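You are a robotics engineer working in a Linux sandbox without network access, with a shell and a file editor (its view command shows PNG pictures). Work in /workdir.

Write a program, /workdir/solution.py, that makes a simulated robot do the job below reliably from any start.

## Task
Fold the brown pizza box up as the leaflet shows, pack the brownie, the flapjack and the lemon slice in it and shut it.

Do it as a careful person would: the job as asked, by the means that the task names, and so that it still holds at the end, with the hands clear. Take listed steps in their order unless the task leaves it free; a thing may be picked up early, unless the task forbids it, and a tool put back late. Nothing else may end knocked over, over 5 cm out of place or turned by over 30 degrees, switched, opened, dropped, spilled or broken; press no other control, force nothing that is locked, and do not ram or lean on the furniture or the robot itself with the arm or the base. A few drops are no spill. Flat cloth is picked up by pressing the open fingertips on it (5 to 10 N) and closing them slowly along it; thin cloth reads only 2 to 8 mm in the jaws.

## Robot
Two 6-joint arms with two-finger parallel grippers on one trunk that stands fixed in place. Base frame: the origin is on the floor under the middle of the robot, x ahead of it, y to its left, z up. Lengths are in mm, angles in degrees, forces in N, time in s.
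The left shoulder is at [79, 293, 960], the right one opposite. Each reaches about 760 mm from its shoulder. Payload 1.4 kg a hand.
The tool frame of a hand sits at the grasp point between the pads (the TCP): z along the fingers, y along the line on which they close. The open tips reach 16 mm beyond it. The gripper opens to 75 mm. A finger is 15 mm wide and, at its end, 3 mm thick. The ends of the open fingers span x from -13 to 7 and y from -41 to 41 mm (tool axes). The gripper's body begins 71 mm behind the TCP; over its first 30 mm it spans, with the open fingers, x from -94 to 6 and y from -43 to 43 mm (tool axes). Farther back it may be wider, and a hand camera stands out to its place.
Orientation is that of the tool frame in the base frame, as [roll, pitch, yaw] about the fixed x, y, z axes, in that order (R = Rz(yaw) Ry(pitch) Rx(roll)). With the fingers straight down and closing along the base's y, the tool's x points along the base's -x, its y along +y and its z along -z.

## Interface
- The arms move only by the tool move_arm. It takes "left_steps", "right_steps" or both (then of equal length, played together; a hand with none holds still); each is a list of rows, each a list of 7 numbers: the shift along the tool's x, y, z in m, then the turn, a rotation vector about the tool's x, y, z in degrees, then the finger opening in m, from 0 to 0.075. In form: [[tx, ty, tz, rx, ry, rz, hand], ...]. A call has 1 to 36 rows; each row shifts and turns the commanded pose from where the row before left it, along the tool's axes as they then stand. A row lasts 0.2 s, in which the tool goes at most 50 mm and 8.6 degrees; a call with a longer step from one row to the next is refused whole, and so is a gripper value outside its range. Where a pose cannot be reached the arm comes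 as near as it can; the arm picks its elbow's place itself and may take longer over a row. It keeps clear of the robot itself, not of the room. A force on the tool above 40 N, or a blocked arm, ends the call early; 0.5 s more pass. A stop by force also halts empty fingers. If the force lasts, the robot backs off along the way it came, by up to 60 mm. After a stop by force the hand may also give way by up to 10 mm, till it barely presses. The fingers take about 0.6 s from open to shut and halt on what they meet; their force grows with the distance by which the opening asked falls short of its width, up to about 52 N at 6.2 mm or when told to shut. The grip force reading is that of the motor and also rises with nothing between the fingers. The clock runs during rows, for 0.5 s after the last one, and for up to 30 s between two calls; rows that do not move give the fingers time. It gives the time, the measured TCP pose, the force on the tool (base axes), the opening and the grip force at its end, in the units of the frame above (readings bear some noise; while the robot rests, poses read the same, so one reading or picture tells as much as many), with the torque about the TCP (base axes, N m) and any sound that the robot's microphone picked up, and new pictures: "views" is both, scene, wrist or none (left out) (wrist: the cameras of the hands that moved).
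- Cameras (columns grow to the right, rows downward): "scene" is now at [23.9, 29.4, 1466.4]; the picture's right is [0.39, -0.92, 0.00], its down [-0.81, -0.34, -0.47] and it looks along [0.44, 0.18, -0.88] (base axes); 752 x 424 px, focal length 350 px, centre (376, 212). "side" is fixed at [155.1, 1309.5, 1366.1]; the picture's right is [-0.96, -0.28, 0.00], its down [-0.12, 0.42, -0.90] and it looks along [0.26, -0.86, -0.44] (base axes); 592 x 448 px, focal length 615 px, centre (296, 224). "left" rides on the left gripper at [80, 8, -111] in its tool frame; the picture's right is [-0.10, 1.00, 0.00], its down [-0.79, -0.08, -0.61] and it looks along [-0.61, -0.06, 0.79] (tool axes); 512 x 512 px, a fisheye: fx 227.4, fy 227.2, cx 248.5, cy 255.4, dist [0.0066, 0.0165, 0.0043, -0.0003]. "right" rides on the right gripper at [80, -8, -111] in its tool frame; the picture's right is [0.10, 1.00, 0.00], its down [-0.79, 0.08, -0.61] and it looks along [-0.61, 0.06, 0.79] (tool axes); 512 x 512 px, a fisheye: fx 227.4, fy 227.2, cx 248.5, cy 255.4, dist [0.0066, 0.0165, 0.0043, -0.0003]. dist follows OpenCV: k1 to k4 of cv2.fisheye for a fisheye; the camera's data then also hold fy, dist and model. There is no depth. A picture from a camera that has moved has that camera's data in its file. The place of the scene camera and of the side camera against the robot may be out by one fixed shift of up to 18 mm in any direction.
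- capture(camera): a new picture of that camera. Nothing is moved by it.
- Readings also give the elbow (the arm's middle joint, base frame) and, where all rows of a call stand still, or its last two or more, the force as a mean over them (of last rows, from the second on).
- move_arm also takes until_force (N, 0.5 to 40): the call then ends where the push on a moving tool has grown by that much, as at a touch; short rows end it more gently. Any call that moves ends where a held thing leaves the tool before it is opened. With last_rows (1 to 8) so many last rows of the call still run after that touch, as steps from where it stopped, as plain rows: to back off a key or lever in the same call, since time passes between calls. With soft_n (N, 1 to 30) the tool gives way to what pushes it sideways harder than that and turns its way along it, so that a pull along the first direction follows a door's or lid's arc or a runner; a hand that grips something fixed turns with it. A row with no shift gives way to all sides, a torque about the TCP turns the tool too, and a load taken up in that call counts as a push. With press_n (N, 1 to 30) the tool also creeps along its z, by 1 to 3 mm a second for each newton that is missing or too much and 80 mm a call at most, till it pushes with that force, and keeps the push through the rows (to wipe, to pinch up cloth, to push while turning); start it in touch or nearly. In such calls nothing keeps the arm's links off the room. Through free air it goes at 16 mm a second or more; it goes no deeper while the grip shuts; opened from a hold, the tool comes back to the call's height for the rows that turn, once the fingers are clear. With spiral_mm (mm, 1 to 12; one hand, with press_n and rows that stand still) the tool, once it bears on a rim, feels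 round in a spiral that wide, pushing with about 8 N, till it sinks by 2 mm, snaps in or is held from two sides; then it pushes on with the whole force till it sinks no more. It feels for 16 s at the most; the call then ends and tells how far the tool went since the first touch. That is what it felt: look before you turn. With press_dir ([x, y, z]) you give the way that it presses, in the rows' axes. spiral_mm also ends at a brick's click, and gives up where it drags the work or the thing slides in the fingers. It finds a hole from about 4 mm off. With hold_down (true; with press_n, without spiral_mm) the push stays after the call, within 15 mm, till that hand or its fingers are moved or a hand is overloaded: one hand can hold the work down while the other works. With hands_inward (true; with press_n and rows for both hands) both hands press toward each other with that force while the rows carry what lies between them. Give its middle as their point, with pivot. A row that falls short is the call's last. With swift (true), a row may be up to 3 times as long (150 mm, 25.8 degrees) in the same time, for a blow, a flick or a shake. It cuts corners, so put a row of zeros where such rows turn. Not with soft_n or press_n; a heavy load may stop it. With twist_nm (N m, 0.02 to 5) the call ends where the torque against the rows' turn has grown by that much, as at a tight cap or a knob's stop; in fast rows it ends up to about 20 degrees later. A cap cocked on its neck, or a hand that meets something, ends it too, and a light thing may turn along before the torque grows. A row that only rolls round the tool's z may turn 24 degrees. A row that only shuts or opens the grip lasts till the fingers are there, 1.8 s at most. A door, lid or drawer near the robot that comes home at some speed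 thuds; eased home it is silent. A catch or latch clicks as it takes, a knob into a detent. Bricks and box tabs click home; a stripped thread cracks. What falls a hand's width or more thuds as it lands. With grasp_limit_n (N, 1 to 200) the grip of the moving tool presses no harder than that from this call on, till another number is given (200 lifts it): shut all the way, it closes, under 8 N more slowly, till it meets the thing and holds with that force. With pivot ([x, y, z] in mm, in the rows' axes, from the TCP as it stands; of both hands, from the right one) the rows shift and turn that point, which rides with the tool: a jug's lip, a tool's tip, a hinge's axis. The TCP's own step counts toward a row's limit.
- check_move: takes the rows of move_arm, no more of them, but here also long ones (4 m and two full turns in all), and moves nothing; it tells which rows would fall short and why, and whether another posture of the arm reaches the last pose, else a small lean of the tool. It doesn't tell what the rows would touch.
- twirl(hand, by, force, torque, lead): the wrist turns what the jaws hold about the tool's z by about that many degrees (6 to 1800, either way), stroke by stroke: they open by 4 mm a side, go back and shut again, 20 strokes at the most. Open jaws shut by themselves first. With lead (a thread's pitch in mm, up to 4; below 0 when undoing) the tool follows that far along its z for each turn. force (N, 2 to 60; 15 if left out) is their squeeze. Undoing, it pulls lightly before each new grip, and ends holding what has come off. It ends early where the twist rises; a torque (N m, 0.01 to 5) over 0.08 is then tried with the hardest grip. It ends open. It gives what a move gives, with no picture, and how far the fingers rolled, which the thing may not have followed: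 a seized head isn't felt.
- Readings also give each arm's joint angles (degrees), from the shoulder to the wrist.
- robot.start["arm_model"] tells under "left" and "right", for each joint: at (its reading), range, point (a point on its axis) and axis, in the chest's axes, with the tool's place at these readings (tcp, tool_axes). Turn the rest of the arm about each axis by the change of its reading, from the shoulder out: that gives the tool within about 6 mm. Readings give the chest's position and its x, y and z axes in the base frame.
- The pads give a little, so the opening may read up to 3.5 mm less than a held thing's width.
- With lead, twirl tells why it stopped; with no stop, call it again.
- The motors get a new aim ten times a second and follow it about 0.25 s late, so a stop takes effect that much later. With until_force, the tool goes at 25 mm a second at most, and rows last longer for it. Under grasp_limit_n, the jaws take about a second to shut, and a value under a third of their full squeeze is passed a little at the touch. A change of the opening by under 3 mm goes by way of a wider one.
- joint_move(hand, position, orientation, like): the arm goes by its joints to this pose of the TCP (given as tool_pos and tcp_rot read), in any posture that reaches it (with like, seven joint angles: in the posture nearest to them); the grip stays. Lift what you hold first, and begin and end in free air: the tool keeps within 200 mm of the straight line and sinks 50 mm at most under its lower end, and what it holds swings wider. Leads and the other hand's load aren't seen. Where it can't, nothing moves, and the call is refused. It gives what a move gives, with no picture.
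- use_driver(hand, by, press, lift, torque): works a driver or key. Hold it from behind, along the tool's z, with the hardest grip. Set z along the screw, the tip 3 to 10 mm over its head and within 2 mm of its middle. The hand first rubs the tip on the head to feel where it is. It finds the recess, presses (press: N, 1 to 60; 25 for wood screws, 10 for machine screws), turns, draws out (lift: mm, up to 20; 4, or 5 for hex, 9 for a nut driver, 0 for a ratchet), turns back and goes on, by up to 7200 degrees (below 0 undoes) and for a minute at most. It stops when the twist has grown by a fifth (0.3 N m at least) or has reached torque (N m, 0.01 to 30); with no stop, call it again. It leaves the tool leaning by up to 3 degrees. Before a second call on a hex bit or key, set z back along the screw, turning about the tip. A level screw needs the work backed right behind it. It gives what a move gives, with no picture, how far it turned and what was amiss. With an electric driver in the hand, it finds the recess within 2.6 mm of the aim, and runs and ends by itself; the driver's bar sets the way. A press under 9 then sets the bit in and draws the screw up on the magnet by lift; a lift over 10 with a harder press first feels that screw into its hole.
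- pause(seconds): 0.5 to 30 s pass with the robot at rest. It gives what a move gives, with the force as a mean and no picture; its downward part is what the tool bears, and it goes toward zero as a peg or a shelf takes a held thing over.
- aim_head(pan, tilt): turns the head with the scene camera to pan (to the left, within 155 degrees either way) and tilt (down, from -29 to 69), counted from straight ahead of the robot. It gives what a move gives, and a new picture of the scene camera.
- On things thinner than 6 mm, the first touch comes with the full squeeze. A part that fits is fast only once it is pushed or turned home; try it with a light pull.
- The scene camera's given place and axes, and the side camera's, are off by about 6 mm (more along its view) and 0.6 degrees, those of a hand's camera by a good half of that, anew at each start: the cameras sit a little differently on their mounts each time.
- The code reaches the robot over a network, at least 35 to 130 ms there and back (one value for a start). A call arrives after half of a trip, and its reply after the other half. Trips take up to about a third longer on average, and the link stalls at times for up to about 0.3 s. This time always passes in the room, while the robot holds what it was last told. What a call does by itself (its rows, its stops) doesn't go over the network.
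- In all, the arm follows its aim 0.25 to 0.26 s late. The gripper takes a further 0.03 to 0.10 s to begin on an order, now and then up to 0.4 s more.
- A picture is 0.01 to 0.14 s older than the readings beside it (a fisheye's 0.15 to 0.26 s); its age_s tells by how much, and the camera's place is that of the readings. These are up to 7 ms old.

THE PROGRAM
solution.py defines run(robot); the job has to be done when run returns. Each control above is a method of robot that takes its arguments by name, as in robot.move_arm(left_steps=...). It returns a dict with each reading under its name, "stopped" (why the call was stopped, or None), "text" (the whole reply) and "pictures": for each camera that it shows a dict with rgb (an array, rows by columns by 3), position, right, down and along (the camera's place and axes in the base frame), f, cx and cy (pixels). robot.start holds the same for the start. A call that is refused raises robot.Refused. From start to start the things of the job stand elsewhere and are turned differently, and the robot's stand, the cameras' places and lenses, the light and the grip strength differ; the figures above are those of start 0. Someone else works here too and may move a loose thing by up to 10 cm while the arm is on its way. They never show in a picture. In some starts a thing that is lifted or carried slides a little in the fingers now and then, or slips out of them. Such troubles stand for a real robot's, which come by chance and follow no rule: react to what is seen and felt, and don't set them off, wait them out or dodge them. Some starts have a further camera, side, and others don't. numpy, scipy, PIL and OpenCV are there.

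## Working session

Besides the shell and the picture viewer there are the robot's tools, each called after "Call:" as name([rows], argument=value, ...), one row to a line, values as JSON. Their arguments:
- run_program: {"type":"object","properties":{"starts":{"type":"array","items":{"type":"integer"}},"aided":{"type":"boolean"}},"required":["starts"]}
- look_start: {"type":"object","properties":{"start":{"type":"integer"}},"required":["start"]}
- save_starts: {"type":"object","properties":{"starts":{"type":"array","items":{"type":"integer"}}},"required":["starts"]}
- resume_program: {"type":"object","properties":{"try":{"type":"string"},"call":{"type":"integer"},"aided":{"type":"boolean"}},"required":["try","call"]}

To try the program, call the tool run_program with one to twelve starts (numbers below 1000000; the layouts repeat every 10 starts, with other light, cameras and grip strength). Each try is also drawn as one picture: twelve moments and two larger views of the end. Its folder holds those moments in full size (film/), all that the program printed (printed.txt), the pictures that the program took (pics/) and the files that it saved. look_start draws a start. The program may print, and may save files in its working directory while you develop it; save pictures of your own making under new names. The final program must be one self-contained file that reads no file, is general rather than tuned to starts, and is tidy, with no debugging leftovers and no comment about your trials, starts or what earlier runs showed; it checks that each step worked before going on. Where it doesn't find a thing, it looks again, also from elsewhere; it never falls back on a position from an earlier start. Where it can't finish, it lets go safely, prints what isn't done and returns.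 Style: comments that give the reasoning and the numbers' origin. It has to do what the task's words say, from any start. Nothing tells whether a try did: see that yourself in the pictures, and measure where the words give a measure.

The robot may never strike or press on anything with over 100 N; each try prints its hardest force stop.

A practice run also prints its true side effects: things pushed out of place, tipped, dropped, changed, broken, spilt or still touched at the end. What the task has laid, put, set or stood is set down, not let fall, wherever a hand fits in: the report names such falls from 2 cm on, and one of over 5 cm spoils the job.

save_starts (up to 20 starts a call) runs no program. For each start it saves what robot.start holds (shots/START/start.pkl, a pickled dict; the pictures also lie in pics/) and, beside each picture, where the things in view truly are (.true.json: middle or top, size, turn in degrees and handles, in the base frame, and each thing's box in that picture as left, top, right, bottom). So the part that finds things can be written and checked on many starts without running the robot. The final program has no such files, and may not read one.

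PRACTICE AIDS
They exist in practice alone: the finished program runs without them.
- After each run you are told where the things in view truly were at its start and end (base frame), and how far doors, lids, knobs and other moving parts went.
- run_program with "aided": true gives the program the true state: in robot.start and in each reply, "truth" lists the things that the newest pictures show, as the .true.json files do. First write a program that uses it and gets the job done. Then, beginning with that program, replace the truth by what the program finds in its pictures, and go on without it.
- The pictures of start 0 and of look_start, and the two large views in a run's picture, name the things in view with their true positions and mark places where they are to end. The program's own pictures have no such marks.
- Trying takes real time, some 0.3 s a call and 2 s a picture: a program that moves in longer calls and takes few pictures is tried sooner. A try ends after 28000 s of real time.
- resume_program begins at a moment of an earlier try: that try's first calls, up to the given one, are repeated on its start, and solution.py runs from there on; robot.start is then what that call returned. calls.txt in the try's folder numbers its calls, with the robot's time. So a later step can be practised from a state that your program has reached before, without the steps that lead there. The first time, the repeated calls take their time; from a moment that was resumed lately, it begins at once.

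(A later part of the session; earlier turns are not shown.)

Call:
run_program(starts=[86895,42451,300,302,303,306,308,309], aided=true)

```text
start 86895: the program ran to its end; ended at 1092 s after 502 calls; force stops 0; side effects: none; picture: runs/087_start86895/film.png
truly, at the start (base frame, mm): brown pizza box middle [479.0, 292.0, 741.0], turned 21.0 degrees; brownie middle [408.0, -150.0, 750.0], turned -4.0 degrees; brown pizza box inside top [479.0, 294.0, 743.0], turned 21.0 degrees; flapjack middle [396.0, -24.0, 750.0], turned -55.0 degrees; lemon slice middle [528.0, -44.0, 750.0], turned 160.0 degrees; brown pizza box left side middle [369.0, 250.0, 741.0], turned to 0.0 degrees (shut 90.0, open 0.0); brown pizza box left back ear middle [325.0, 365.0, 741.0], turned to 0.0 degrees (shut 90.0, open 0.0); brown pizza box left front ear middle [413.0, 136.0, 741.0], turned to -0.0 degrees (shut 90.0, open 0.0); brown pizza box back wall middle [435.0, 407.0, 741.0], turned to -0.0 degrees (shut 90.0, open 0.0); brown pizza box front wall middle [523.0, 177.0, 741.0], turned to -0.0 degrees (shut 90.0, open 0.0); brown pizza box wall top middle [534.0, 149.0, 741.0], turned to -0.0 degrees (shut 90.0, open 0.0); brown pizza box left lid wing middle [291.0, 482.0, 741.0], turned to 0.0 degrees (shut 90.0, open 0.0); brown pizza box inner wall middle [544.0, 122.0, 741.0], turned to -0.0 degrees (shut 90.0, open 0.0); brown pizza box right side middle [590.0, 334.0, 741.0], turned to 0.0 degrees (shut 90.0, open 0.0); brown pizza box lid middle [393.0, 518.0, 741.0], turned to 0.0 degrees (shut 90.0, open 0.0); brown pizza box right back ear middle [546.0, 449.0, 741.0], turned to 0.0 degrees (shut 90.0, open 0.0)
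truly, at the end (base frame, mm): brown pizza box middle [426.0, 84.0, 741.0], turned 5.0 degrees; brownie middle [419.0, 47.0, 753.0], turned 5.0 degrees; brown pizza box inside top [426.0, 86.0, 743.0], turned 5.0 degrees; flapjack middle [420.0, 107.0, 753.0], turned 179.0 degrees; lemon slice middle [417.0, 148.0, 753.0], turned 180.0 degrees; brown pizza box left back ear middle [355.0, 171.0, 768.0], turned to 89.6 degrees (shut 90.0, open 0.0); brown pizza box back wall middle [417.0, 180.0, 768.0], turned to 89.6 degrees (shut 90.0, open 0.0); brown pizza box right back ear middle [479.0, 183.0, 768.0], turned to 89.6 degrees (shut 90.0, open 0.0); brown pizza box lid middle [425.0, 89.0, 791.0], turned to 92.4 degrees (shut 90.0, open 0.0); brown pizza box left lid wing middle [339.0, 78.0, 770.0], turned to 89.5 degrees (shut 90.0, open 0.0); brown pizza box left side middle [335.0, 75.0, 768.0], turned to 89.5 degrees (shut 90.0, open 0.0); brown pizza box right lid wing middle [512.0, 95.0, 770.0], turned to 89.4 degrees (shut 90.0, open 0.0); brown pizza box right side middle [517.0, 93.0, 768.0], turned to 89.5 degrees (shut 90.0, open 0.0); brown pizza box wall top middle [435.0, -9.0, 795.0], turned to 82.4 degrees (shut 90.0, open 0.0); brown pizza box left front ear middle [373.0, -15.0, 768.0], turned to 89.6 degrees (shut 90.0, open 0.0); brown pizza box lid flap middle [434.0, -2.0, 766.0], turned to 87.7 degrees (shut 90.0, open 0.0)
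truly, parts that move: brown pizza box left side turns from 90 (shut) to 0 (open) degrees: 0 at the start, 0 to 144.5 on the way, 89.5 at the end; brown pizza box left back ear turns from 90 (shut) to 0 (open) degrees: 0 at the start, -22.8 to 150.8 on the way, 89.6 at the end; brown pizza box left front ear turns from 90 (shut) to 0 (open) degrees: -0 at the start, -22.8 to 149.7 on the way, 89.6 at the end; brown pizza box back wall turns from 90 (shut) to 0 (open) degrees: -0 at the start, -0.8 to 90.5 on the way, 89.6 at the end; brown pizza box front wall turns from 90 (shut) to 0 (open) degrees: -0 at the start, -0.2 to 90.6 on the way, 89.5 at the end; brown pizza box wall top turns from 90 (shut) to 0 (open) degrees: -0 at the start, -0.4 to 98.3 on the way, 82.4 at the end; brown pizza box left lid wing turns from 90 (shut) to 0 (open) degrees: 0 at the start, -0.5 to 151.6 on the way, 89.5 at the end; brown pizza box inner wall turns from 90 (shut) to 0 (open) degrees: -0 at the start, -0 to 106.7 on the way, 96.7 at the end
The box is folded, packed and shut.

start 42451: the program ran to its end; ended at 1059 s after 487 calls; force stops 0; side effects: none; picture: runs/087_start42451/film.png
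truly, at the start (base frame, mm): brown pizza box middle [496.0, 136.0, 741.0], turned 2.0 degrees; brownie middle [418.0, -224.0, 750.0], turned 92.0 degrees; brown pizza box inside top [496.0, 137.0, 743.0], turned 2.0 degrees; flapjack middle [545.0, -190.0, 750.0], turned 36.0 degrees; lemon slice middle [711.0, -198.0, 750.0], turned 18.0 degrees; brown pizza box left front ear middle [381.0, 10.0, 741.0], turned to -0.0 degrees (shut 90.0, open 0.0); brown pizza box left side middle [378.0, 132.0, 741.0], turned to 0.0 degrees (shut 90.0, open 0.0); brown pizza box inner wall middle [501.0, -47.0, 741.0], turned to -0.0 degrees (shut 90.0, open 0.0); brown pizza box wall top middle [500.0, -17.0, 741.0], turned to -0.0 degrees (shut 90.0, open 0.0); brown pizza box left back ear middle [374.0, 255.0, 741.0], turned to 0.0 degrees (shut 90.0, open 0.0); brown pizza box front wall middle [499.0, 13.0, 741.0], turned to -0.0 degrees (shut 90.0, open 0.0); brown pizza box back wall middle [492.0, 259.0, 741.0], turned to -0.0 degrees (shut 90.0, open 0.0); brown pizza box right front ear middle [617.0, 17.0, 741.0], turned to -0.0 degrees (shut 90.0, open 0.0); brown pizza box left lid wing middle [381.0, 377.0, 741.0], turned to 0.0 degrees (shut 90.0, open 0.0); brown pizza box right side middle [614.0, 139.0, 741.0], turned to 0.0 degrees (shut 90.0, open 0.0); brown pizza box lid middle [489.0, 377.0, 741.0], turned to 0.0 degrees (shut 90.0, open 0.0)
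truly, at the end (base frame, mm): brown pizza box middle [443.0, 84.0, 741.0], turned 5.0 degrees; brownie middle [428.0, 146.0, 753.0], turned 3.0 degrees; brown pizza box inside top [443.0, 86.0, 743.0], turned 5.0 degrees; flapjack middle [428.0, 104.0, 753.0], turned 3.0 degrees; lemon slice middle [434.0, 46.0, 753.0], turned 5.0 degrees; brown pizza box left back ear middle [373.0, 172.0, 768.0], turned to 89.6 degrees (shut 90.0, open 0.0); brown pizza box back wall middle [435.0, 181.0, 768.0], turned to 89.2 degrees (shut 90.0, open 0.0); brown pizza box right back ear middle [497.0, 183.0, 768.0], turned to 89.6 degrees (shut 90.0, open 0.0); brown pizza box lid middle [443.0, 90.0, 791.0], turned to 92.8 degrees (shut 90.0, open 0.0); brown pizza box left lid wing middle [356.0, 80.0, 770.0], turned to 89.8 degrees (shut 90.0, open 0.0); brown pizza box left side middle [352.0, 76.0, 768.0], turned to 89.5 degrees (shut 90.0, open 0.0); brown pizza box right lid wing middle [530.0, 95.0, 770.0], turned to 89.1 degrees (shut 90.0, open 0.0); brown pizza box right side middle [535.0, 92.0, 768.0], turned to 89.5 degrees (shut 90.0, open 0.0); brown pizza box wall top middle [451.0, -9.0, 795.0], turned to 80.2 degrees (shut 90.0, open 0.0); brown pizza box left front ear middle [389.0, -14.0, 768.0], turned to 89.6 degrees (shut 90.0, open 0.0); brown pizza box lid flap middle [451.0, -1.0, 766.0], turned to 87.3 degrees (shut 90.0, open 0.0)
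truly, parts that move: brown pizza box left front ear turns from 90 (shut) to 0 (open) degrees: -0 at the start, -17.5 to 145.2 on the way, 89.6 at the end; brown pizza box left side turns from 90 (shut) to 0 (open) degrees: 0 at the start, 0 to 142.5 on the way, 89.5 at the end; brown pizza box inner wall turns from 90 (shut) to 0 (open) degrees: -0 at the start, -0 to 110.5 on the way, 98.9 at the end; brown pizza box wall top turns from 90 (shut) to 0 (open) degrees: -0 at the start, -0.4 to 97.4 on the way, 80.2 at the end; brown pizza box left back ear turns from 90 (shut) to 0 (open) degrees: 0 at the start, -17.5 to 153.5 on the way, 89.6 at the end; brown pizza box front wall turns from 90 (shut) to 0 (open) degrees: -0 at the start, -0.1 to 90.6 on the way, 89.6 at the end; brown pizza box back wall turns from 90 (shut) to 0 (open) degrees: -0 at the start, -1.8 to 90.5 on the way, 89.2 at the end; brown pizza box right front ear turns from 90 (shut) to 0 (open) degrees: -0 at the start, -21.9 to 149.3 on the way, 89.6 at the end
The box is folded, packed and shut.

start 300: the program ran to its end; ended at 1177 s after 550 calls; force stops 1, the hardest at 40 N; side effects: none; picture: runs/087_start300/film.png
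truly, at the start (base frame, mm): brown pizza box middle [458.0, 228.0, 741.0], turned -4.0 degrees; brownie middle [405.0, -169.0, 750.0], turned -7.0 degrees; brown pizza box inside top [458.0, 230.0, 743.0], turned -4.0 degrees; flapjack middle [408.0, -67.0, 750.0], turned -80.0 degrees; lemon slice middle [685.0, -143.0, 750.0], turned 64.0 degrees; brown pizza box left front ear middle [332.0, 114.0, 741.0], turned to -0.0 degrees (shut 90.0, open 0.0); brown pizza box left side middle [340.0, 236.0, 741.0], turned to 0.0 degrees (shut 90.0, open 0.0); brown pizza box inner wall middle [446.0, 46.0, 741.0], turned to -0.0 degrees (shut 90.0, open 0.0); brown pizza box front wall middle [450.0, 105.0, 741.0], turned to -0.0 degrees (shut 90.0, open 0.0); brown pizza box wall top middle [448.0, 75.0, 741.0], turned to -0.0 degrees (shut 90.0, open 0.0); brown pizza box left back ear middle [349.0, 358.0, 741.0], turned to 0.0 degrees (shut 90.0, open 0.0); brown pizza box right front ear middle [567.0, 98.0, 741.0], turned to -0.0 degrees (shut 90.0, open 0.0); brown pizza box back wall middle [466.0, 351.0, 741.0], turned to -0.0 degrees (shut 90.0, open 0.0); brown pizza box right side middle [576.0, 220.0, 741.0], turned to 0.0 degrees (shut 90.0, open 0.0); brown pizza box left lid wing middle [367.0, 480.0, 741.0], turned to 0.0 degrees (shut 90.0, open 0.0); brown pizza box right back ear middle [584.0, 342.0, 741.0], turned to 0.0 degrees (shut 90.0, open 0.0)
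truly, at the end (base frame, mm): brown pizza box middle [418.0, 80.0, 741.0], turned 6.0 degrees; brownie middle [405.0, 144.0, 753.0], turned 3.0 degrees; brown pizza box inside top [418.0, 82.0, 743.0], turned 6.0 degrees; flapjack middle [409.0, 101.0, 753.0], turned -177.0 degrees; lemon slice middle [414.0, 39.0, 753.0], turned 6.0 degrees; brown pizza box left back ear middle [346.0, 167.0, 768.0], turned to 89.6 degrees (shut 90.0, open 0.0); brown pizza box back wall middle [408.0, 177.0, 768.0], turned to 89.1 degrees (shut 90.0, open 0.0); brown pizza box right back ear middle [471.0, 180.0, 768.0], turned to 89.6 degrees (shut 90.0, open 0.0); brown pizza box lid middle [418.0, 86.0, 791.0], turned to 92.9 degrees (shut 90.0, open 0.0); brown pizza box left lid wing middle [331.0, 74.0, 770.0], turned to 88.7 degrees (shut 90.0, open 0.0); brown pizza box left side middle [327.0, 71.0, 768.0], turned to 89.5 degrees (shut 90.0, open 0.0); brown pizza box right lid wing middle [505.0, 92.0, 770.0], turned to 89.5 degrees (shut 90.0, open 0.0); brown pizza box right side middle [509.0, 90.0, 768.0], turned to 89.5 degrees (shut 90.0, open 0.0); brown pizza box wall top middle [428.0, -13.0, 795.0], turned to 80.8 degrees (shut 90.0, open 0.0); brown pizza box left front ear middle [366.0, -19.0, 768.0], turned to 89.6 degrees (shut 90.0, open 0.0); brown pizza box lid flap middle [427.0, -5.0, 766.0], turned to 87.1 degrees (shut 90.0, open 0.0)
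truly, parts that move: brown pizza box left front ear turns from 90 (shut) to 0 (open) degrees: -0 at the start, -26.1 to 156.1 on the way, 89.6 at the end; brown pizza box left side turns from 90 (shut) to 0 (open) degrees: 0 at the start, 0 to 145.7 on the way, 89.5 at the end; brown pizza box inner wall turns from 90 (shut) to 0 (open) degrees: -0 at the start, -0 to 110 on the way, 98.3 at the end; brown pizza box front wall turns from 90 (shut) to 0 (open) degrees: -0 at the start, -0.1 to 90.7 on the way, 89.5 at the end; brown pizza box wall top turns from 90 (shut) to 0 (open) degrees: -0 at the start, -0.3 to 98.2 on the way, 80.8 at the end; brown pizza box left back ear turns from 90 (shut) to 0 (open) degrees: 0 at the start, -26.1 to 150.4 on the way, 89.6 at the end; brown pizza box right front ear turns from 90 (shut) to 0 (open) degrees: -0 at the start, -17.4 to 147.3 on the way, 89.6 at the end; brown pizza box back wall turns from 90 (shut) to 0 (open) degrees: -0 at the start, -1.3 to 90.5 on the way, 89.1 at the end
moving the flapjack aside: a move was cut short: stopped in row 1 (right hand): the force on the tool passed its limit at 40 N (the readings are from after the stop); the commanded pose is now the measured one
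shift: a move was cut short: stopped in row 8 (right hand): the held thing left the tool; the commanded pose is now the measured one
flip: the right hand cannot reach [ 418. -201.  802.]
The box is folded, packed and shut.

start 302: the program ran to its end; ended at 1416 s after 680 calls; force stops 0; side effects: lemon slice was dropped, not set down; lemon slice was let fall 6 cm into its place; picture: runs/087_start302/film.png
truly, at the start (base frame, mm): brown pizza box middle [497.0, 46.0, 741.0], turned 17.0 degrees; brownie middle [374.0, -317.0, 750.0], turned 42.0 degrees; brown pizza box inside top [497.0, 48.0, 743.0], turned 17.0 degrees; flapjack middle [518.0, -269.0, 750.0], turned 28.0 degrees; lemon slice middle [666.0, -298.0, 750.0], turned 90.0 degrees; brown pizza box left front ear middle [420.0, -105.0, 741.0], turned to -0.0 degrees (shut 90.0, open 0.0); brown pizza box left back ear middle [349.0, 129.0, 741.0], turned to 0.0 degrees (shut 90.0, open 0.0); brown pizza box left side middle [384.0, 12.0, 741.0], turned to 0.0 degrees (shut 90.0, open 0.0); brown pizza box left lid wing middle [324.0, 249.0, 741.0], turned to 0.0 degrees (shut 90.0, open 0.0); brown pizza box inner wall middle [550.0, -129.0, 741.0], turned to -0.0 degrees (shut 90.0, open 0.0); brown pizza box wall top middle [541.0, -101.0, 741.0], turned to -0.0 degrees (shut 90.0, open 0.0); brown pizza box front wall middle [533.0, -72.0, 741.0], turned to -0.0 degrees (shut 90.0, open 0.0); brown pizza box back wall middle [462.0, 164.0, 741.0], turned to -0.0 degrees (shut 90.0, open 0.0); brown pizza box lid middle [428.0, 277.0, 741.0], turned to 0.0 degrees (shut 90.0, open 0.0); brown pizza box right back ear middle [575.0, 197.0, 741.0], turned to 0.0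 degrees (shut 90.0, open 0.0); brown pizza box right front ear middle [646.0, -37.0, 741.0], turned to -0.0 degrees (shut 90.0, open 0.0)
truly, at the end (base frame, mm): brown pizza box middle [427.0, 82.0, 741.0], turned 5.0 degrees; brownie middle [413.0, 101.0, 753.0], turned 3.0 degrees; brown pizza box inside top [427.0, 83.0, 743.0], turned 5.0 degrees; flapjack middle [412.0, 141.0, 753.0], turned 3.0 degrees; lemon slice middle [426.0, 45.0, 753.0], turned -175.0 degrees; brown pizza box left back ear middle [358.0, 170.0, 768.0], turned to 89.6 degrees (shut 90.0, open 0.0); brown pizza box back wall middle [419.0, 178.0, 768.0], turned to 89.8 degrees (shut 90.0, open 0.0); brown pizza box right back ear middle [482.0, 180.0, 768.0], turned to 89.6 degrees (shut 90.0, open 0.0); brown pizza box lid middle [427.0, 87.0, 791.0], turned to 92.3 degrees (shut 90.0, open 0.0); brown pizza box left lid wing middle [340.0, 77.0, 770.0], turned to 89.3 degrees (shut 90.0, open 0.0); brown pizza box left side middle [336.0, 74.0, 768.0], turned to 89.5 degrees (shut 90.0, open 0.0); brown pizza box right lid wing middle [514.0, 91.0, 770.0], turned to 89.5 degrees (shut 90.0, open 0.0); brown pizza box right side middle [519.0, 89.0, 768.0], turned to 89.5 degrees (shut 90.0, open 0.0); brown pizza box wall top middle [435.0, -12.0, 795.0], turned to 83.2 degrees (shut 90.0, open 0.0); brown pizza box left front ear middle [373.0, -17.0, 768.0], turned to 89.6 degrees (shut 90.0, open 0.0); brown pizza box lid flap middle [434.0, -4.0, 766.0], turned to 87.9 degrees (shut 90.0, open 0.0)
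truly, parts that move: brown pizza box left front ear turns from 90 (shut) to 0 (open) degrees: -0 at the start, -16.2 to 140.9 on the way, 89.6 at the end; brown pizza box left back ear turns from 90 (shut) to 0 (open) degrees: 0 at the start, -16.1 to 152.3 on the way, 89.6 at the end; brown pizza box left side turns from 90 (shut) to 0 (open) degrees: 0 at the start, 0 to 142.1 on the way, 89.5 at the end; brown pizza box left lid wing turns from 90 (shut) to 0 (open) degrees: 0 at the start, -0.6 to 150.7 on the way, 89.3 at the end; brown pizza box inner wall turns from 90 (shut) to 0 (open) degrees: -0 at the start, -0 to 105.5 on the way, 96 at the end; brown pizza box wall top turns from 90 (shut) to 0 (open) degrees: -0 at the start, -0.3 to 97.6 on the way, 83.2 at the end; brown pizza box front wall turns from 90 (shut) to 0 (open) degrees: -0 at the start, -0.1 to 90.6 on the way, 89.5 at the end; brown pizza box back wall turns from 90 (shut) to 0 (open) degrees: -0 at the start, -1.3 to 90.5 on the way, 89.8 at the end
solution.py:717: RuntimeWarning: overflow encountered in multiply
  return cv2.distanceTransform(1 - mask, cv2.DIST_L2, 3) * CELL <= grow
packing the lemon slice: the lemon slice has been moved
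packing the lemon slice: INDUCED drop (3, (-22, -42), 4)
The box is folded, packed and shut.

start 303: the program ran to its end; ended at 1203 s after 578 calls; force stops 0; side effects: none; picture: runs/087_start303/film.png
truly, at the start (base frame, mm): brown pizza box middle [457.0, 71.0, 741.0], turned 22.0 degrees; brownie middle [300.0, -272.0, 750.0], turned 165.0 degrees; brown pizza box inside top [456.0, 73.0, 743.0], turned 22.0 degrees; flapjack middle [467.0, -188.0, 750.0], turned -166.0 degrees; lemon slice middle [460.0, -303.0, 750.0], turned -168.0 degrees; brown pizza box left back ear middle [301.0, 140.0, 741.0], turned to 0.0 degrees (shut 90.0, open 0.0); brown pizza box left side middle [348.0, 26.0, 741.0], turned to 0.0 degrees (shut 90.0, open 0.0); brown pizza box left front ear middle [394.0, -87.0, 741.0], turned to -0.0 degrees (shut 90.0, open 0.0); brown pizza box back wall middle [410.0, 185.0, 741.0], turned to -0.0 degrees (shut 90.0, open 0.0); brown pizza box left lid wing middle [264.0, 257.0, 741.0], turned to 0.0 degrees (shut 90.0, open 0.0); brown pizza box inner wall middle [526.0, -98.0, 741.0], turned to -0.0 degrees (shut 90.0, open 0.0); brown pizza box wall top middle [515.0, -70.0, 741.0], turned to -0.0 degrees (shut 90.0, open 0.0); brown pizza box lid middle [365.0, 294.0, 741.0], turned to 0.0 degrees (shut 90.0, open 0.0); brown pizza box front wall middle [504.0, -43.0, 741.0], turned to -0.0 degrees (shut 90.0, open 0.0); brown pizza box right back ear middle [520.0, 230.0, 741.0], turned to 0.0 degrees (shut 90.0, open 0.0); brown pizza box right side middle [566.0, 116.0, 741.0], turned to 0.0 degrees (shut 90.0, open 0.0)
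truly, at the end (base frame, mm): brown pizza box middle [436.0, 77.0, 741.0], turned 5.0 degrees; brownie middle [430.0, 97.0, 753.0], turned 179.0 degrees; brown pizza box inside top [436.0, 79.0, 743.0], turned 5.0 degrees; flapjack middle [423.0, 140.0, 753.0], turned -177.0 degrees; lemon slice middle [433.0, 38.0, 753.0], turned 6.0 degrees; brown pizza box left back ear middle [366.0, 164.0, 768.0], turned to 89.6 degrees (shut 90.0, open 0.0); brown pizza box back wall middle [427.0, 174.0, 768.0], turned to 89.2 degrees (shut 90.0, open 0.0); brown pizza box right back ear middle [490.0, 176.0, 768.0], turned to 89.6 degrees (shut 90.0, open 0.0); brown pizza box lid middle [436.0, 83.0, 791.0], turned to 92.9 degrees (shut 90.0, open 0.0); brown pizza box left lid wing middle [349.0, 72.0, 770.0], turned to 88.6 degrees (shut 90.0, open 0.0); brown pizza box left side middle [345.0, 69.0, 768.0], turned to 89.5 degrees (shut 90.0, open 0.0); brown pizza box right lid wing middle [523.0, 88.0, 770.0], turned to 89.9 degrees (shut 90.0, open 0.0); brown pizza box right side middle [528.0, 86.0, 768.0], turned to 89.5 degrees (shut 90.0, open 0.0); brown pizza box wall top middle [445.0, -16.0, 795.0], turned to 79.9 degrees (shut 90.0, open 0.0); brown pizza box left front ear middle [383.0, -22.0, 768.0], turned to 89.6 degrees (shut 90.0, open 0.0); brown pizza box lid flap middle [444.0, -8.0, 766.0], turned to 87.2 degrees (shut 90.0, open 0.0)
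truly, parts that move: brown pizza box left back ear turns from 90 (shut) to 0 (open) degrees: 0 at the start, -23.5 to 164.4 on the way, 89.6 at the end; brown pizza box left side turns from 90 (shut) to 0 (open) degrees: 0 at the start, 0 to 144.7 on the way, 89.5 at the end; brown pizza box left front ear turns from 90 (shut) to 0 (open) degrees: -0 at the start, -23.5 to 150.1 on the way, 89.6 at the end; brown pizza box back wall turns from 90 (shut) to 0 (open) degrees: -0 at the start, -2.5 to 90.5 on the way, 89.2 at the end; brown pizza box left lid wing turns from 90 (shut) to 0 (open) degrees: 0 at the start, -1 to 149.5 on the way, 88.6 at the end; brown pizza box inner wall turns from 90 (shut) to 0 (open) degrees: -0 at the start, -0 to 110 on the way, 99.2 at the end; brown pizza box wall top turns from 90 (shut) to 0 (open) degrees: -0 at the start, -0.2 to 97.5 on the way, 79.9 at the end; brown pizza box lid turns from 90 (shut) to 0 (open) degrees: 0 at the start, -1.3 to 92.9 on the way, 92.9 at the end
packing the lemon slice: FAKE fall
solution.py:717: RuntimeWarning: overflow encountered in multiply
  return cv2.distanceTransform(1 - mask, cv2.DIST_L2, 3) * CELL <= grow
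The box is folded, packed and shut.

start 306: the program ran to its end; ended at 1392 s after 676 calls; force stops 0; side effects: lemon slice was dropped, not set down; lemon slice was let fall 7 cm into its place; picture: runs/087_start306/film.png
truly, at the start (base frame, mm): brown pizza box middle [492.0, 44.0, 741.0], turned 18.0 degrees; brownie middle [371.0, -211.0, 750.0], turned 83.0 degrees; brown pizza box inside top [492.0, 46.0, 743.0], turned 18.0 degrees; flapjack middle [484.0, -273.0, 750.0], turned -77.0 degrees; lemon slice middle [611.0, -240.0, 750.0], turned 16.0 degrees; brown pizza box left back ear middle [342.0, 124.0, 741.0], turned to 0.0 degrees (shut 90.0, open 0.0); brown pizza box left side middle [380.0, 7.0, 741.0], turned to 0.0 degrees (shut 90.0, open 0.0); brown pizza box left front ear middle [418.0, -109.0, 741.0], turned to -0.0 degrees (shut 90.0, open 0.0); brown pizza box left lid wing middle [314.0, 243.0, 741.0], turned to 0.0 degrees (shut 90.0, open 0.0); brown pizza box back wall middle [454.0, 161.0, 741.0], turned to -0.0 degrees (shut 90.0, open 0.0); brown pizza box lid middle [417.0, 273.0, 741.0], turned to 0.0 degrees (shut 90.0, open 0.0); brown pizza box inner wall middle [549.0, -130.0, 741.0], turned to -0.0 degrees (shut 90.0, open 0.0); brown pizza box wall top middle [540.0, -102.0, 741.0], turned to -0.0 degrees (shut 90.0, open 0.0); brown pizza box front wall middle [531.0, -73.0, 741.0], turned to -0.0 degrees (shut 90.0, open 0.0); brown pizza box right back ear middle [567.0, 197.0, 741.0], turned to 0.0 degrees (shut 90.0, open 0.0); brown pizza box right side middle [605.0, 81.0, 741.0], turned to 0.0 degrees (shut 90.0, open 0.0)
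truly, at the end (base frame, mm): brown pizza box middle [429.0, 84.0, 741.0], turned 6.0 degrees; brownie middle [411.0, 145.0, 753.0], turned -1.0 degrees; brown pizza box inside top [429.0, 85.0, 743.0], turned 6.0 degrees; flapjack middle [415.0, 103.0, 753.0], turned 1.0 degrees; lemon slice middle [419.0, 41.0, 753.0], turned 4.0 degrees; brown pizza box left back ear middle [358.0, 171.0, 768.0], turned to 89.6 degrees (shut 90.0, open 0.0); brown pizza box back wall middle [420.0, 180.0, 768.0], turned to 89.2 degrees (shut 90.0, open 0.0); brown pizza box right back ear middle [483.0, 183.0, 768.0], turned to 89.6 degrees (shut 90.0, open 0.0); brown pizza box lid middle [429.0, 89.0, 791.0], turned to 92.9 degrees (shut 90.0, open 0.0); brown pizza box left lid wing middle [342.0, 78.0, 770.0], turned to 89.1 degrees (shut 90.0, open 0.0); brown pizza box left side middle [338.0, 75.0, 768.0], turned to 89.5 degrees (shut 90.0, open 0.0); brown pizza box right lid wing middle [516.0, 95.0, 770.0], turned to 88.7 degrees (shut 90.0, open 0.0); brown pizza box right side middle [521.0, 92.0, 768.0], turned to 89.5 degrees (shut 90.0, open 0.0); brown pizza box wall top middle [438.0, -10.0, 795.0], turned to 79.6 degrees (shut 90.0, open 0.0); brown pizza box left front ear middle [376.0, -15.0, 768.0], turned to 89.6 degrees (shut 90.0, open 0.0); brown pizza box lid flap middle [438.0, -2.0, 766.0], turned to 87.2 degrees (shut 90.0, open 0.0)
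truly, parts that move: brown pizza box left back ear turns from 90 (shut) to 0 (open) degrees: 0 at the start, -16.3 to 153.4 on the way, 89.6 at the end; brown pizza box left side turns from 90 (shut) to 0 (open) degrees: 0 at the start, 0 to 142.1 on the way, 89.5 at the end; brown pizza box left front ear turns from 90 (shut) to 0 (open) degrees: -0 at the start, -16.3 to 150.1 on the way, 89.6 at the end; brown pizza box left lid wing turns from 90 (shut) to 0 (open) degrees: 0 at the start, 0 to 152.9 on the way, 89.1 at the end; brown pizza box back wall turns from 90 (shut) to 0 (open) degrees: -0 at the start, -2.5 to 90.5 on the way, 89.2 at the end; brown pizza box lid turns from 90 (shut) to 0 (open) degrees: 0 at the start, -1.3 to 92.9 on the way, 92.9 at the end; brown pizza box inner wall turns from 90 (shut) to 0 (open) degrees: -0 at the start, -0 to 109 on the way, 99.5 at the end; brown pizza box wall top turns from 90 (shut) to 0 (open) degrees: -0 at the start, -0.2 to 97.8 on the way, 79.6 at the end
solution.py:717: RuntimeWarning: overflow encountered in multiply
  return cv2.distanceTransform(1 - mask, cv2.DIST_L2, 3) * CELL <= grow
packing the lemon slice: INDUCED drop (3, (-22, -42), 4)
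The box is folded, packed and shut.

start 308: the program ran to its end; ended at 1442 s after 657 calls; force stops 0; side effects: none; picture: runs/087_start308/film.png
truly, at the start (base frame, mm): brown pizza box middle [457.0, 251.0, 741.0], turned -16.0 degrees; brownie middle [398.0, -256.0, 750.0], turned -160.0 degrees; brown pizza box inside top [457.0, 253.0, 743.0], turned -16.0 degrees; flapjack middle [479.0, -40.0, 750.0], turned 124.0 degrees; lemon slice middle [634.0, -75.0, 750.0], turned -105.0 degrees; brown pizza box left front ear middle [309.0, 167.0, 741.0], turned to -0.0 degrees (shut 90.0, open 0.0); brown pizza box front wall middle [422.0, 133.0, 741.0], turned to -0.0 degrees (shut 90.0, open 0.0); brown pizza box wall top middle [414.0, 105.0, 741.0], turned to -0.0 degrees (shut 90.0, open 0.0); brown pizza box inner wall middle [405.0, 76.0, 741.0], turned to -0.0 degrees (shut 90.0, open 0.0); brown pizza box left side middle [344.0, 285.0, 741.0], turned to 0.0 degrees (shut 90.0, open 0.0); brown pizza box right front ear middle [535.0, 100.0, 741.0], turned to -0.0 degrees (shut 90.0, open 0.0); brown pizza box right side middle [570.0, 218.0, 741.0], turned to 0.0 degrees (shut 90.0, open 0.0); brown pizza box left back ear middle [379.0, 402.0, 741.0], turned to 0.0 degrees (shut 90.0, open 0.0); brown pizza box back wall middle [492.0, 370.0, 741.0], turned to -0.0 degrees (shut 90.0, open 0.0); brown pizza box right back ear middle [605.0, 335.0, 741.0], turned to 0.0 degrees (shut 90.0, open 0.0); brown pizza box left lid wing middle [423.0, 517.0, 741.0], turned to 0.0 degrees (shut 90.0, open 0.0)
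truly, at the end (base frame, mm): brown pizza box middle [413.0, 81.0, 741.0], turned 5.0 degrees; brownie middle [404.0, 144.0, 753.0], turned -179.0 degrees; brown pizza box inside top [413.0, 83.0, 743.0], turned 5.0 degrees; flapjack middle [402.0, 99.0, 753.0], turned -180.0 degrees; lemon slice middle [412.0, 41.0, 753.0], turned -175.0 degrees; brown pizza box left back ear middle [343.0, 169.0, 768.0], turned to 89.5 degrees (shut 90.0, open 0.0); brown pizza box back wall middle [405.0, 178.0, 768.0], turned to 88.8 degrees (shut 90.0, open 0.0); brown pizza box right back ear middle [467.0, 180.0, 768.0], turned to 89.5 degrees (shut 90.0, open 0.0); brown pizza box lid middle [412.0, 88.0, 791.0], turned to 93.3 degrees (shut 90.0, open 0.0); brown pizza box left lid wing middle [325.0, 78.0, 770.0], turned to 88.3 degrees (shut 90.0, open 0.0); brown pizza box left side middle [321.0, 74.0, 768.0], turned to 89.5 degrees (shut 90.0, open 0.0); brown pizza box right lid wing middle [499.0, 92.0, 770.0], turned to 89.5 degrees (shut 90.0, open 0.0); brown pizza box right side middle [504.0, 89.0, 768.0], turned to 89.5 degrees (shut 90.0, open 0.0); brown pizza box wall top middle [420.0, -12.0, 795.0], turned to 81.3 degrees (shut 90.0, open 0.0); brown pizza box left front ear middle [358.0, -17.0, 768.0], turned to 89.6 degrees (shut 90.0, open 0.0); brown pizza box lid flap middle [420.0, -4.0, 766.0], turned to 86.7 degrees (shut 90.0, open 0.0)
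truly, parts that move: brown pizza box left front ear turns from 90 (shut) to 0 (open) degrees: -0 at the start, -20.4 to 149.4 on the way, 89.6 at the end; brown pizza box front wall turns from 90 (shut) to 0 (open) degrees: -0 at the start, -0.1 to 90.7 on the way, 89.5 at the end; brown pizza box wall top turns from 90 (shut) to 0 (open) degrees: -0 at the start, -0.3 to 98 on the way, 81.3 at the end; brown pizza box inner wall turns from 90 (shut) to 0 (open) degrees: -0 at the start, -0 to 108.7 on the way, 97.8 at the end; brown pizza box left side turns from 90 (shut) to 0 (open) degrees: 0 at the start, 0 to 143.6 on the way, 89.5 at the end; brown pizza box right front ear turns from 90 (shut) to 0 (open) degrees: -0 at the start, -17.8 to 149.6 on the way, 89.6 at the end; brown pizza box right side turns from 90 (shut) to 0 (open) degrees: 0 at the start, 0 to 142.6 on the way, 89.5 at the end; brown pizza box left back ear turns from 90 (shut) to 0 (open) degrees: 0 at the start, -20.4 to 155.1 on the way, 89.5 at the end
solution.py:717: RuntimeWarning: overflow encountered in multiply
  return cv2.distanceTransform(1 - mask, cv2.DIST_L2, 3) * CELL <= grow
turning it: a move was cut short: stopped in row 9 (right hand): the held thing left the tool; the commanded pose is now the measured one
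The box is folded, packed and shut.

start 309: the program ran to its end; ended at 1161 s after 500 calls; force stops 0; side effects: none; picture: runs/087_start309/film.png
truly, at the start (base frame, mm): brown pizza box middle [522.0, 115.0, 741.0], turned 9.0 degrees; brownie middle [409.0, -139.0, 750.0], turned -82.0 degrees; brown pizza box inside top [521.0, 116.0, 743.0], turned 9.0 degrees; flapjack middle [564.0, -153.0, 750.0], turned -129.0 degrees; lemon slice middle [704.0, -135.0, 750.0], turned -87.0 degrees; brown pizza box left front ear middle [425.0, -25.0, 741.0], turned to -0.0 degrees (shut 90.0, open 0.0); brown pizza box left side middle [405.0, 96.0, 741.0], turned to 0.0 degrees (shut 90.0, open 0.0); brown pizza box inner wall middle [551.0, -65.0, 741.0], turned to -0.0 degrees (shut 90.0, open 0.0); brown pizza box wall top middle [546.0, -36.0, 741.0], turned to -0.0 degrees (shut 90.0, open 0.0); brown pizza box left back ear middle [386.0, 217.0, 741.0], turned to 0.0 degrees (shut 90.0, open 0.0); brown pizza box front wall middle [542.0, -7.0, 741.0], turned to -0.0 degrees (shut 90.0, open 0.0); brown pizza box left lid wing middle [376.0, 339.0, 741.0], turned to 0.0 degrees (shut 90.0, open 0.0); brown pizza box back wall middle [502.0, 236.0, 741.0], turned to -0.0 degrees (shut 90.0, open 0.0); brown pizza box right front ear middle [658.0, 13.0, 741.0], turned to -0.0 degrees (shut 90.0, open 0.0); brown pizza box lid middle [483.0, 353.0, 741.0], turned to 0.0 degrees (shut 90.0, open 0.0)
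truly, at the end (base frame, mm): brown pizza box middle [439.0, 12.0, 741.0], turned 22.0 degrees; brownie middle [413.0, 70.0, 753.0], turned -161.0 degrees; brown pizza box inside top [438.0, 14.0, 743.0], turned 22.0 degrees; flapjack middle [424.0, 29.0, 753.0], turned -161.0 degrees; lemon slice middle [780.0, -113.0, 750.0], turned -87.0 degrees; brown pizza box lid flap middle [329.0, 285.0, 887.0], turned to 68.4 degrees (shut 90.0, open 0.0); brown pizza box lid middle [356.0, 217.0, 815.0], turned to 5.4 degrees (shut 90.0, open 0.0); brown pizza box right lid wing middle [440.0, 242.0, 835.0], turned to 89.2 degrees (shut 90.0, open 0.0); brown pizza box left lid wing middle [278.0, 177.0, 835.0], turned to 89.3 degrees (shut 90.0, open 0.0); brown pizza box back wall middle [394.0, 124.0, 754.0], turned to 27.4 degrees (shut 90.0, open 0.0); brown pizza box right back ear middle [461.0, 126.0, 769.0], turned to 82.9 degrees (shut 90.0, open 0.0); brown pizza box left front ear middle [415.0, -98.0, 769.0], turned to 89.6 degrees (shut 90.0, open 0.0); brown pizza box left back ear middle [346.0, 75.0, 769.0], turned to 91.1 degrees (shut 90.0, open 0.0); brown pizza box wall top middle [473.0, -74.0, 795.0], turned to 81.8 degrees (shut 90.0, open 0.0)
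truly, parts that move: brown pizza box left front ear turns from 90 (shut) to 0 (open) degrees: -0 at the start, -9.5 to 154.8 on the way, 89.6 at the end; brown pizza box left side turns from 90 (shut) to 0 (open) degrees: 0 at the start, 0 to 139.3 on the way, 88.8 at the end; brown pizza box inner wall turns from 90 (shut) to 0 (open) degrees: -0 at the start, -0 to 108.2 on the way, 97.3 at the end; brown pizza box wall top turns from 90 (shut) to 0 (open) degrees: -0 at the start, -0.3 to 97 on the way, 81.8 at the end; brown pizza box left back ear turns from 90 (shut) to 0 (open) degrees: 0 at the start, -9.5 to 155.8 on the way, 91.1 at the end; brown pizza box front wall turns from 90 (shut) to 0 (open) degrees: -0 at the start, -0.1 to 90.9 on the way, 89.5 at the end; brown pizza box left lid wing turns from 90 (shut) to 0 (open) degrees: 0 at the start, -0.7 to 151.3 on the way, 89.3 at the end; brown pizza box back wall turns from 90 (shut) to 0 (open) degrees: -0 at the start, -0.9 to 32.9 on the way, 27.4 at the end
packing the lemon slice: the right hand cannot reach [ 778. -117.  761.]
packing the lemon slice: the right hand cannot reach [ 779. -120.  761.]
packing the lemon slice: the right hand cannot reach [ 777. -117.  761.]
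packing the lemon slice: the right hand cannot reach [ 778. -117.  761.]
packing the lemon slice: the right hand cannot reach [ 777. -117.  761.]
packing the lemon slice: the right hand cannot reach [ 777. -117.  761.]
packing the lemon slice: the right hand cannot reach [ 776. -117.  761.]
packing the lemon slice: the right hand cannot reach [ 777. -117.  761.]
packing the lemon slice: the right hand cannot reach [ 781. -116.  801.]
pack the cakes: packing the lemon slice did not work
Not done: pack the cakes; shut the lid
```

```bash
cd /workdir; ls; ls runs | tail -20; wc -l dev/*.py; cat mkfinal; cat mkall
```

```text
__pycache__
dev
dev_bak_072
dev_bak_075
dev_bak_077
dev_bak_078
dev_bak_080
dev_bak_081
dev_bak_083
dev_bak_084
lg
mk
mkall
mkfinal
pics
runs
shots
solution.py
solution_082.py
solution_084.py
start0
sum
tmp
085_start86895
085_start97906
086_start300
086_start302
086_start303
086_start304
086_start306
086_start307
086_start308
086_start309
086_start42451
086_start86895
087_start300
087_start302
087_start303
087_start306
087_start308
087_start309
087_start42451
087_start86895
   340 dev/a_core.py
   161 dev/b_box.py
    19 dev/base0.py
   351 dev/c_see.py
   248 dev/d_job0.py
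    15 dev/doc.py
    12 dev/e.py
     7 dev/e2.py
    18 dev/e3.py
   491 dev/f_fold.py
     4 dev/g0.py
   293 dev/g_lid.py
    27 dev/geo.py
   455 dev/h_cake.py
    31 dev/i_run.py
    54 dev/kin.py
    15 dev/kin0.py
    22 dev/o1.py
    37 dev/o10.py
    29 dev/o11.py
    32 dev/o12.py
    30 dev/o13.py
    15 dev/o14.py
    22 dev/o15.py
    28 dev/o16.py
    17 dev/o17.py
    16 dev/o18.py
    15 dev/o19.py
    66 dev/o2.py
    17 dev/o20.py
    11 dev/o21.py
    32 dev/o3.py
    14 dev/o4.py
    19 dev/o5.py
    16 dev/o6.py
    17 dev/o7.py
    37 dev/o8.py
    23 dev/o9.py
    67 dev/plan.py
    10 dev/q_.py
     5 dev/sub.py
    14 dev/t1.py
    25 dev/t2.py
    28 dev/t3.py
    12 dev/t4.py
     6 dev/t5.py
     3 dev/t6.py
     8 dev/tr.py
    34 dev/util.py
    12 dev/v0.py
    11 dev/v1.py
    36 dev/v10.py
    12 dev/v11.py
    24 dev/v12.py
    19 dev/v2.py
    11 dev/v3.py
    12 dev/v4.py
     9 dev/v5.py
    27 dev/v6.py
    10 dev/v7.py
    29 dev/v8.py
    11 dev/v9.py
    24 dev/vv.py
    11 dev/w1.py
     7 dev/w2.py
    21 dev/w3.py
   161 dev/z_dev.py
  3715 total
#!/bin/bash
cd /workdir/dev; cat a_core.py b_box.py c_see.py d_job0.py f_fold.py g_lid.py h_cake.py i_run.py | grep -v '#D$' > ../solution.py
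cd ..; python3 -m py_compile solution.py && (python3 -m pyflakes solution.py 2>/dev/null; wc -l solution.py; grep -nE 'LOG|show\(|where\(self|fingers\(self|mark\(|keep\(|versus|gauge' solution.py)
#!/bin/bash
cd /workdir/dev; ../mk "$@" f_fold.py g_lid.py h_cake.py i_run.py e.py
```

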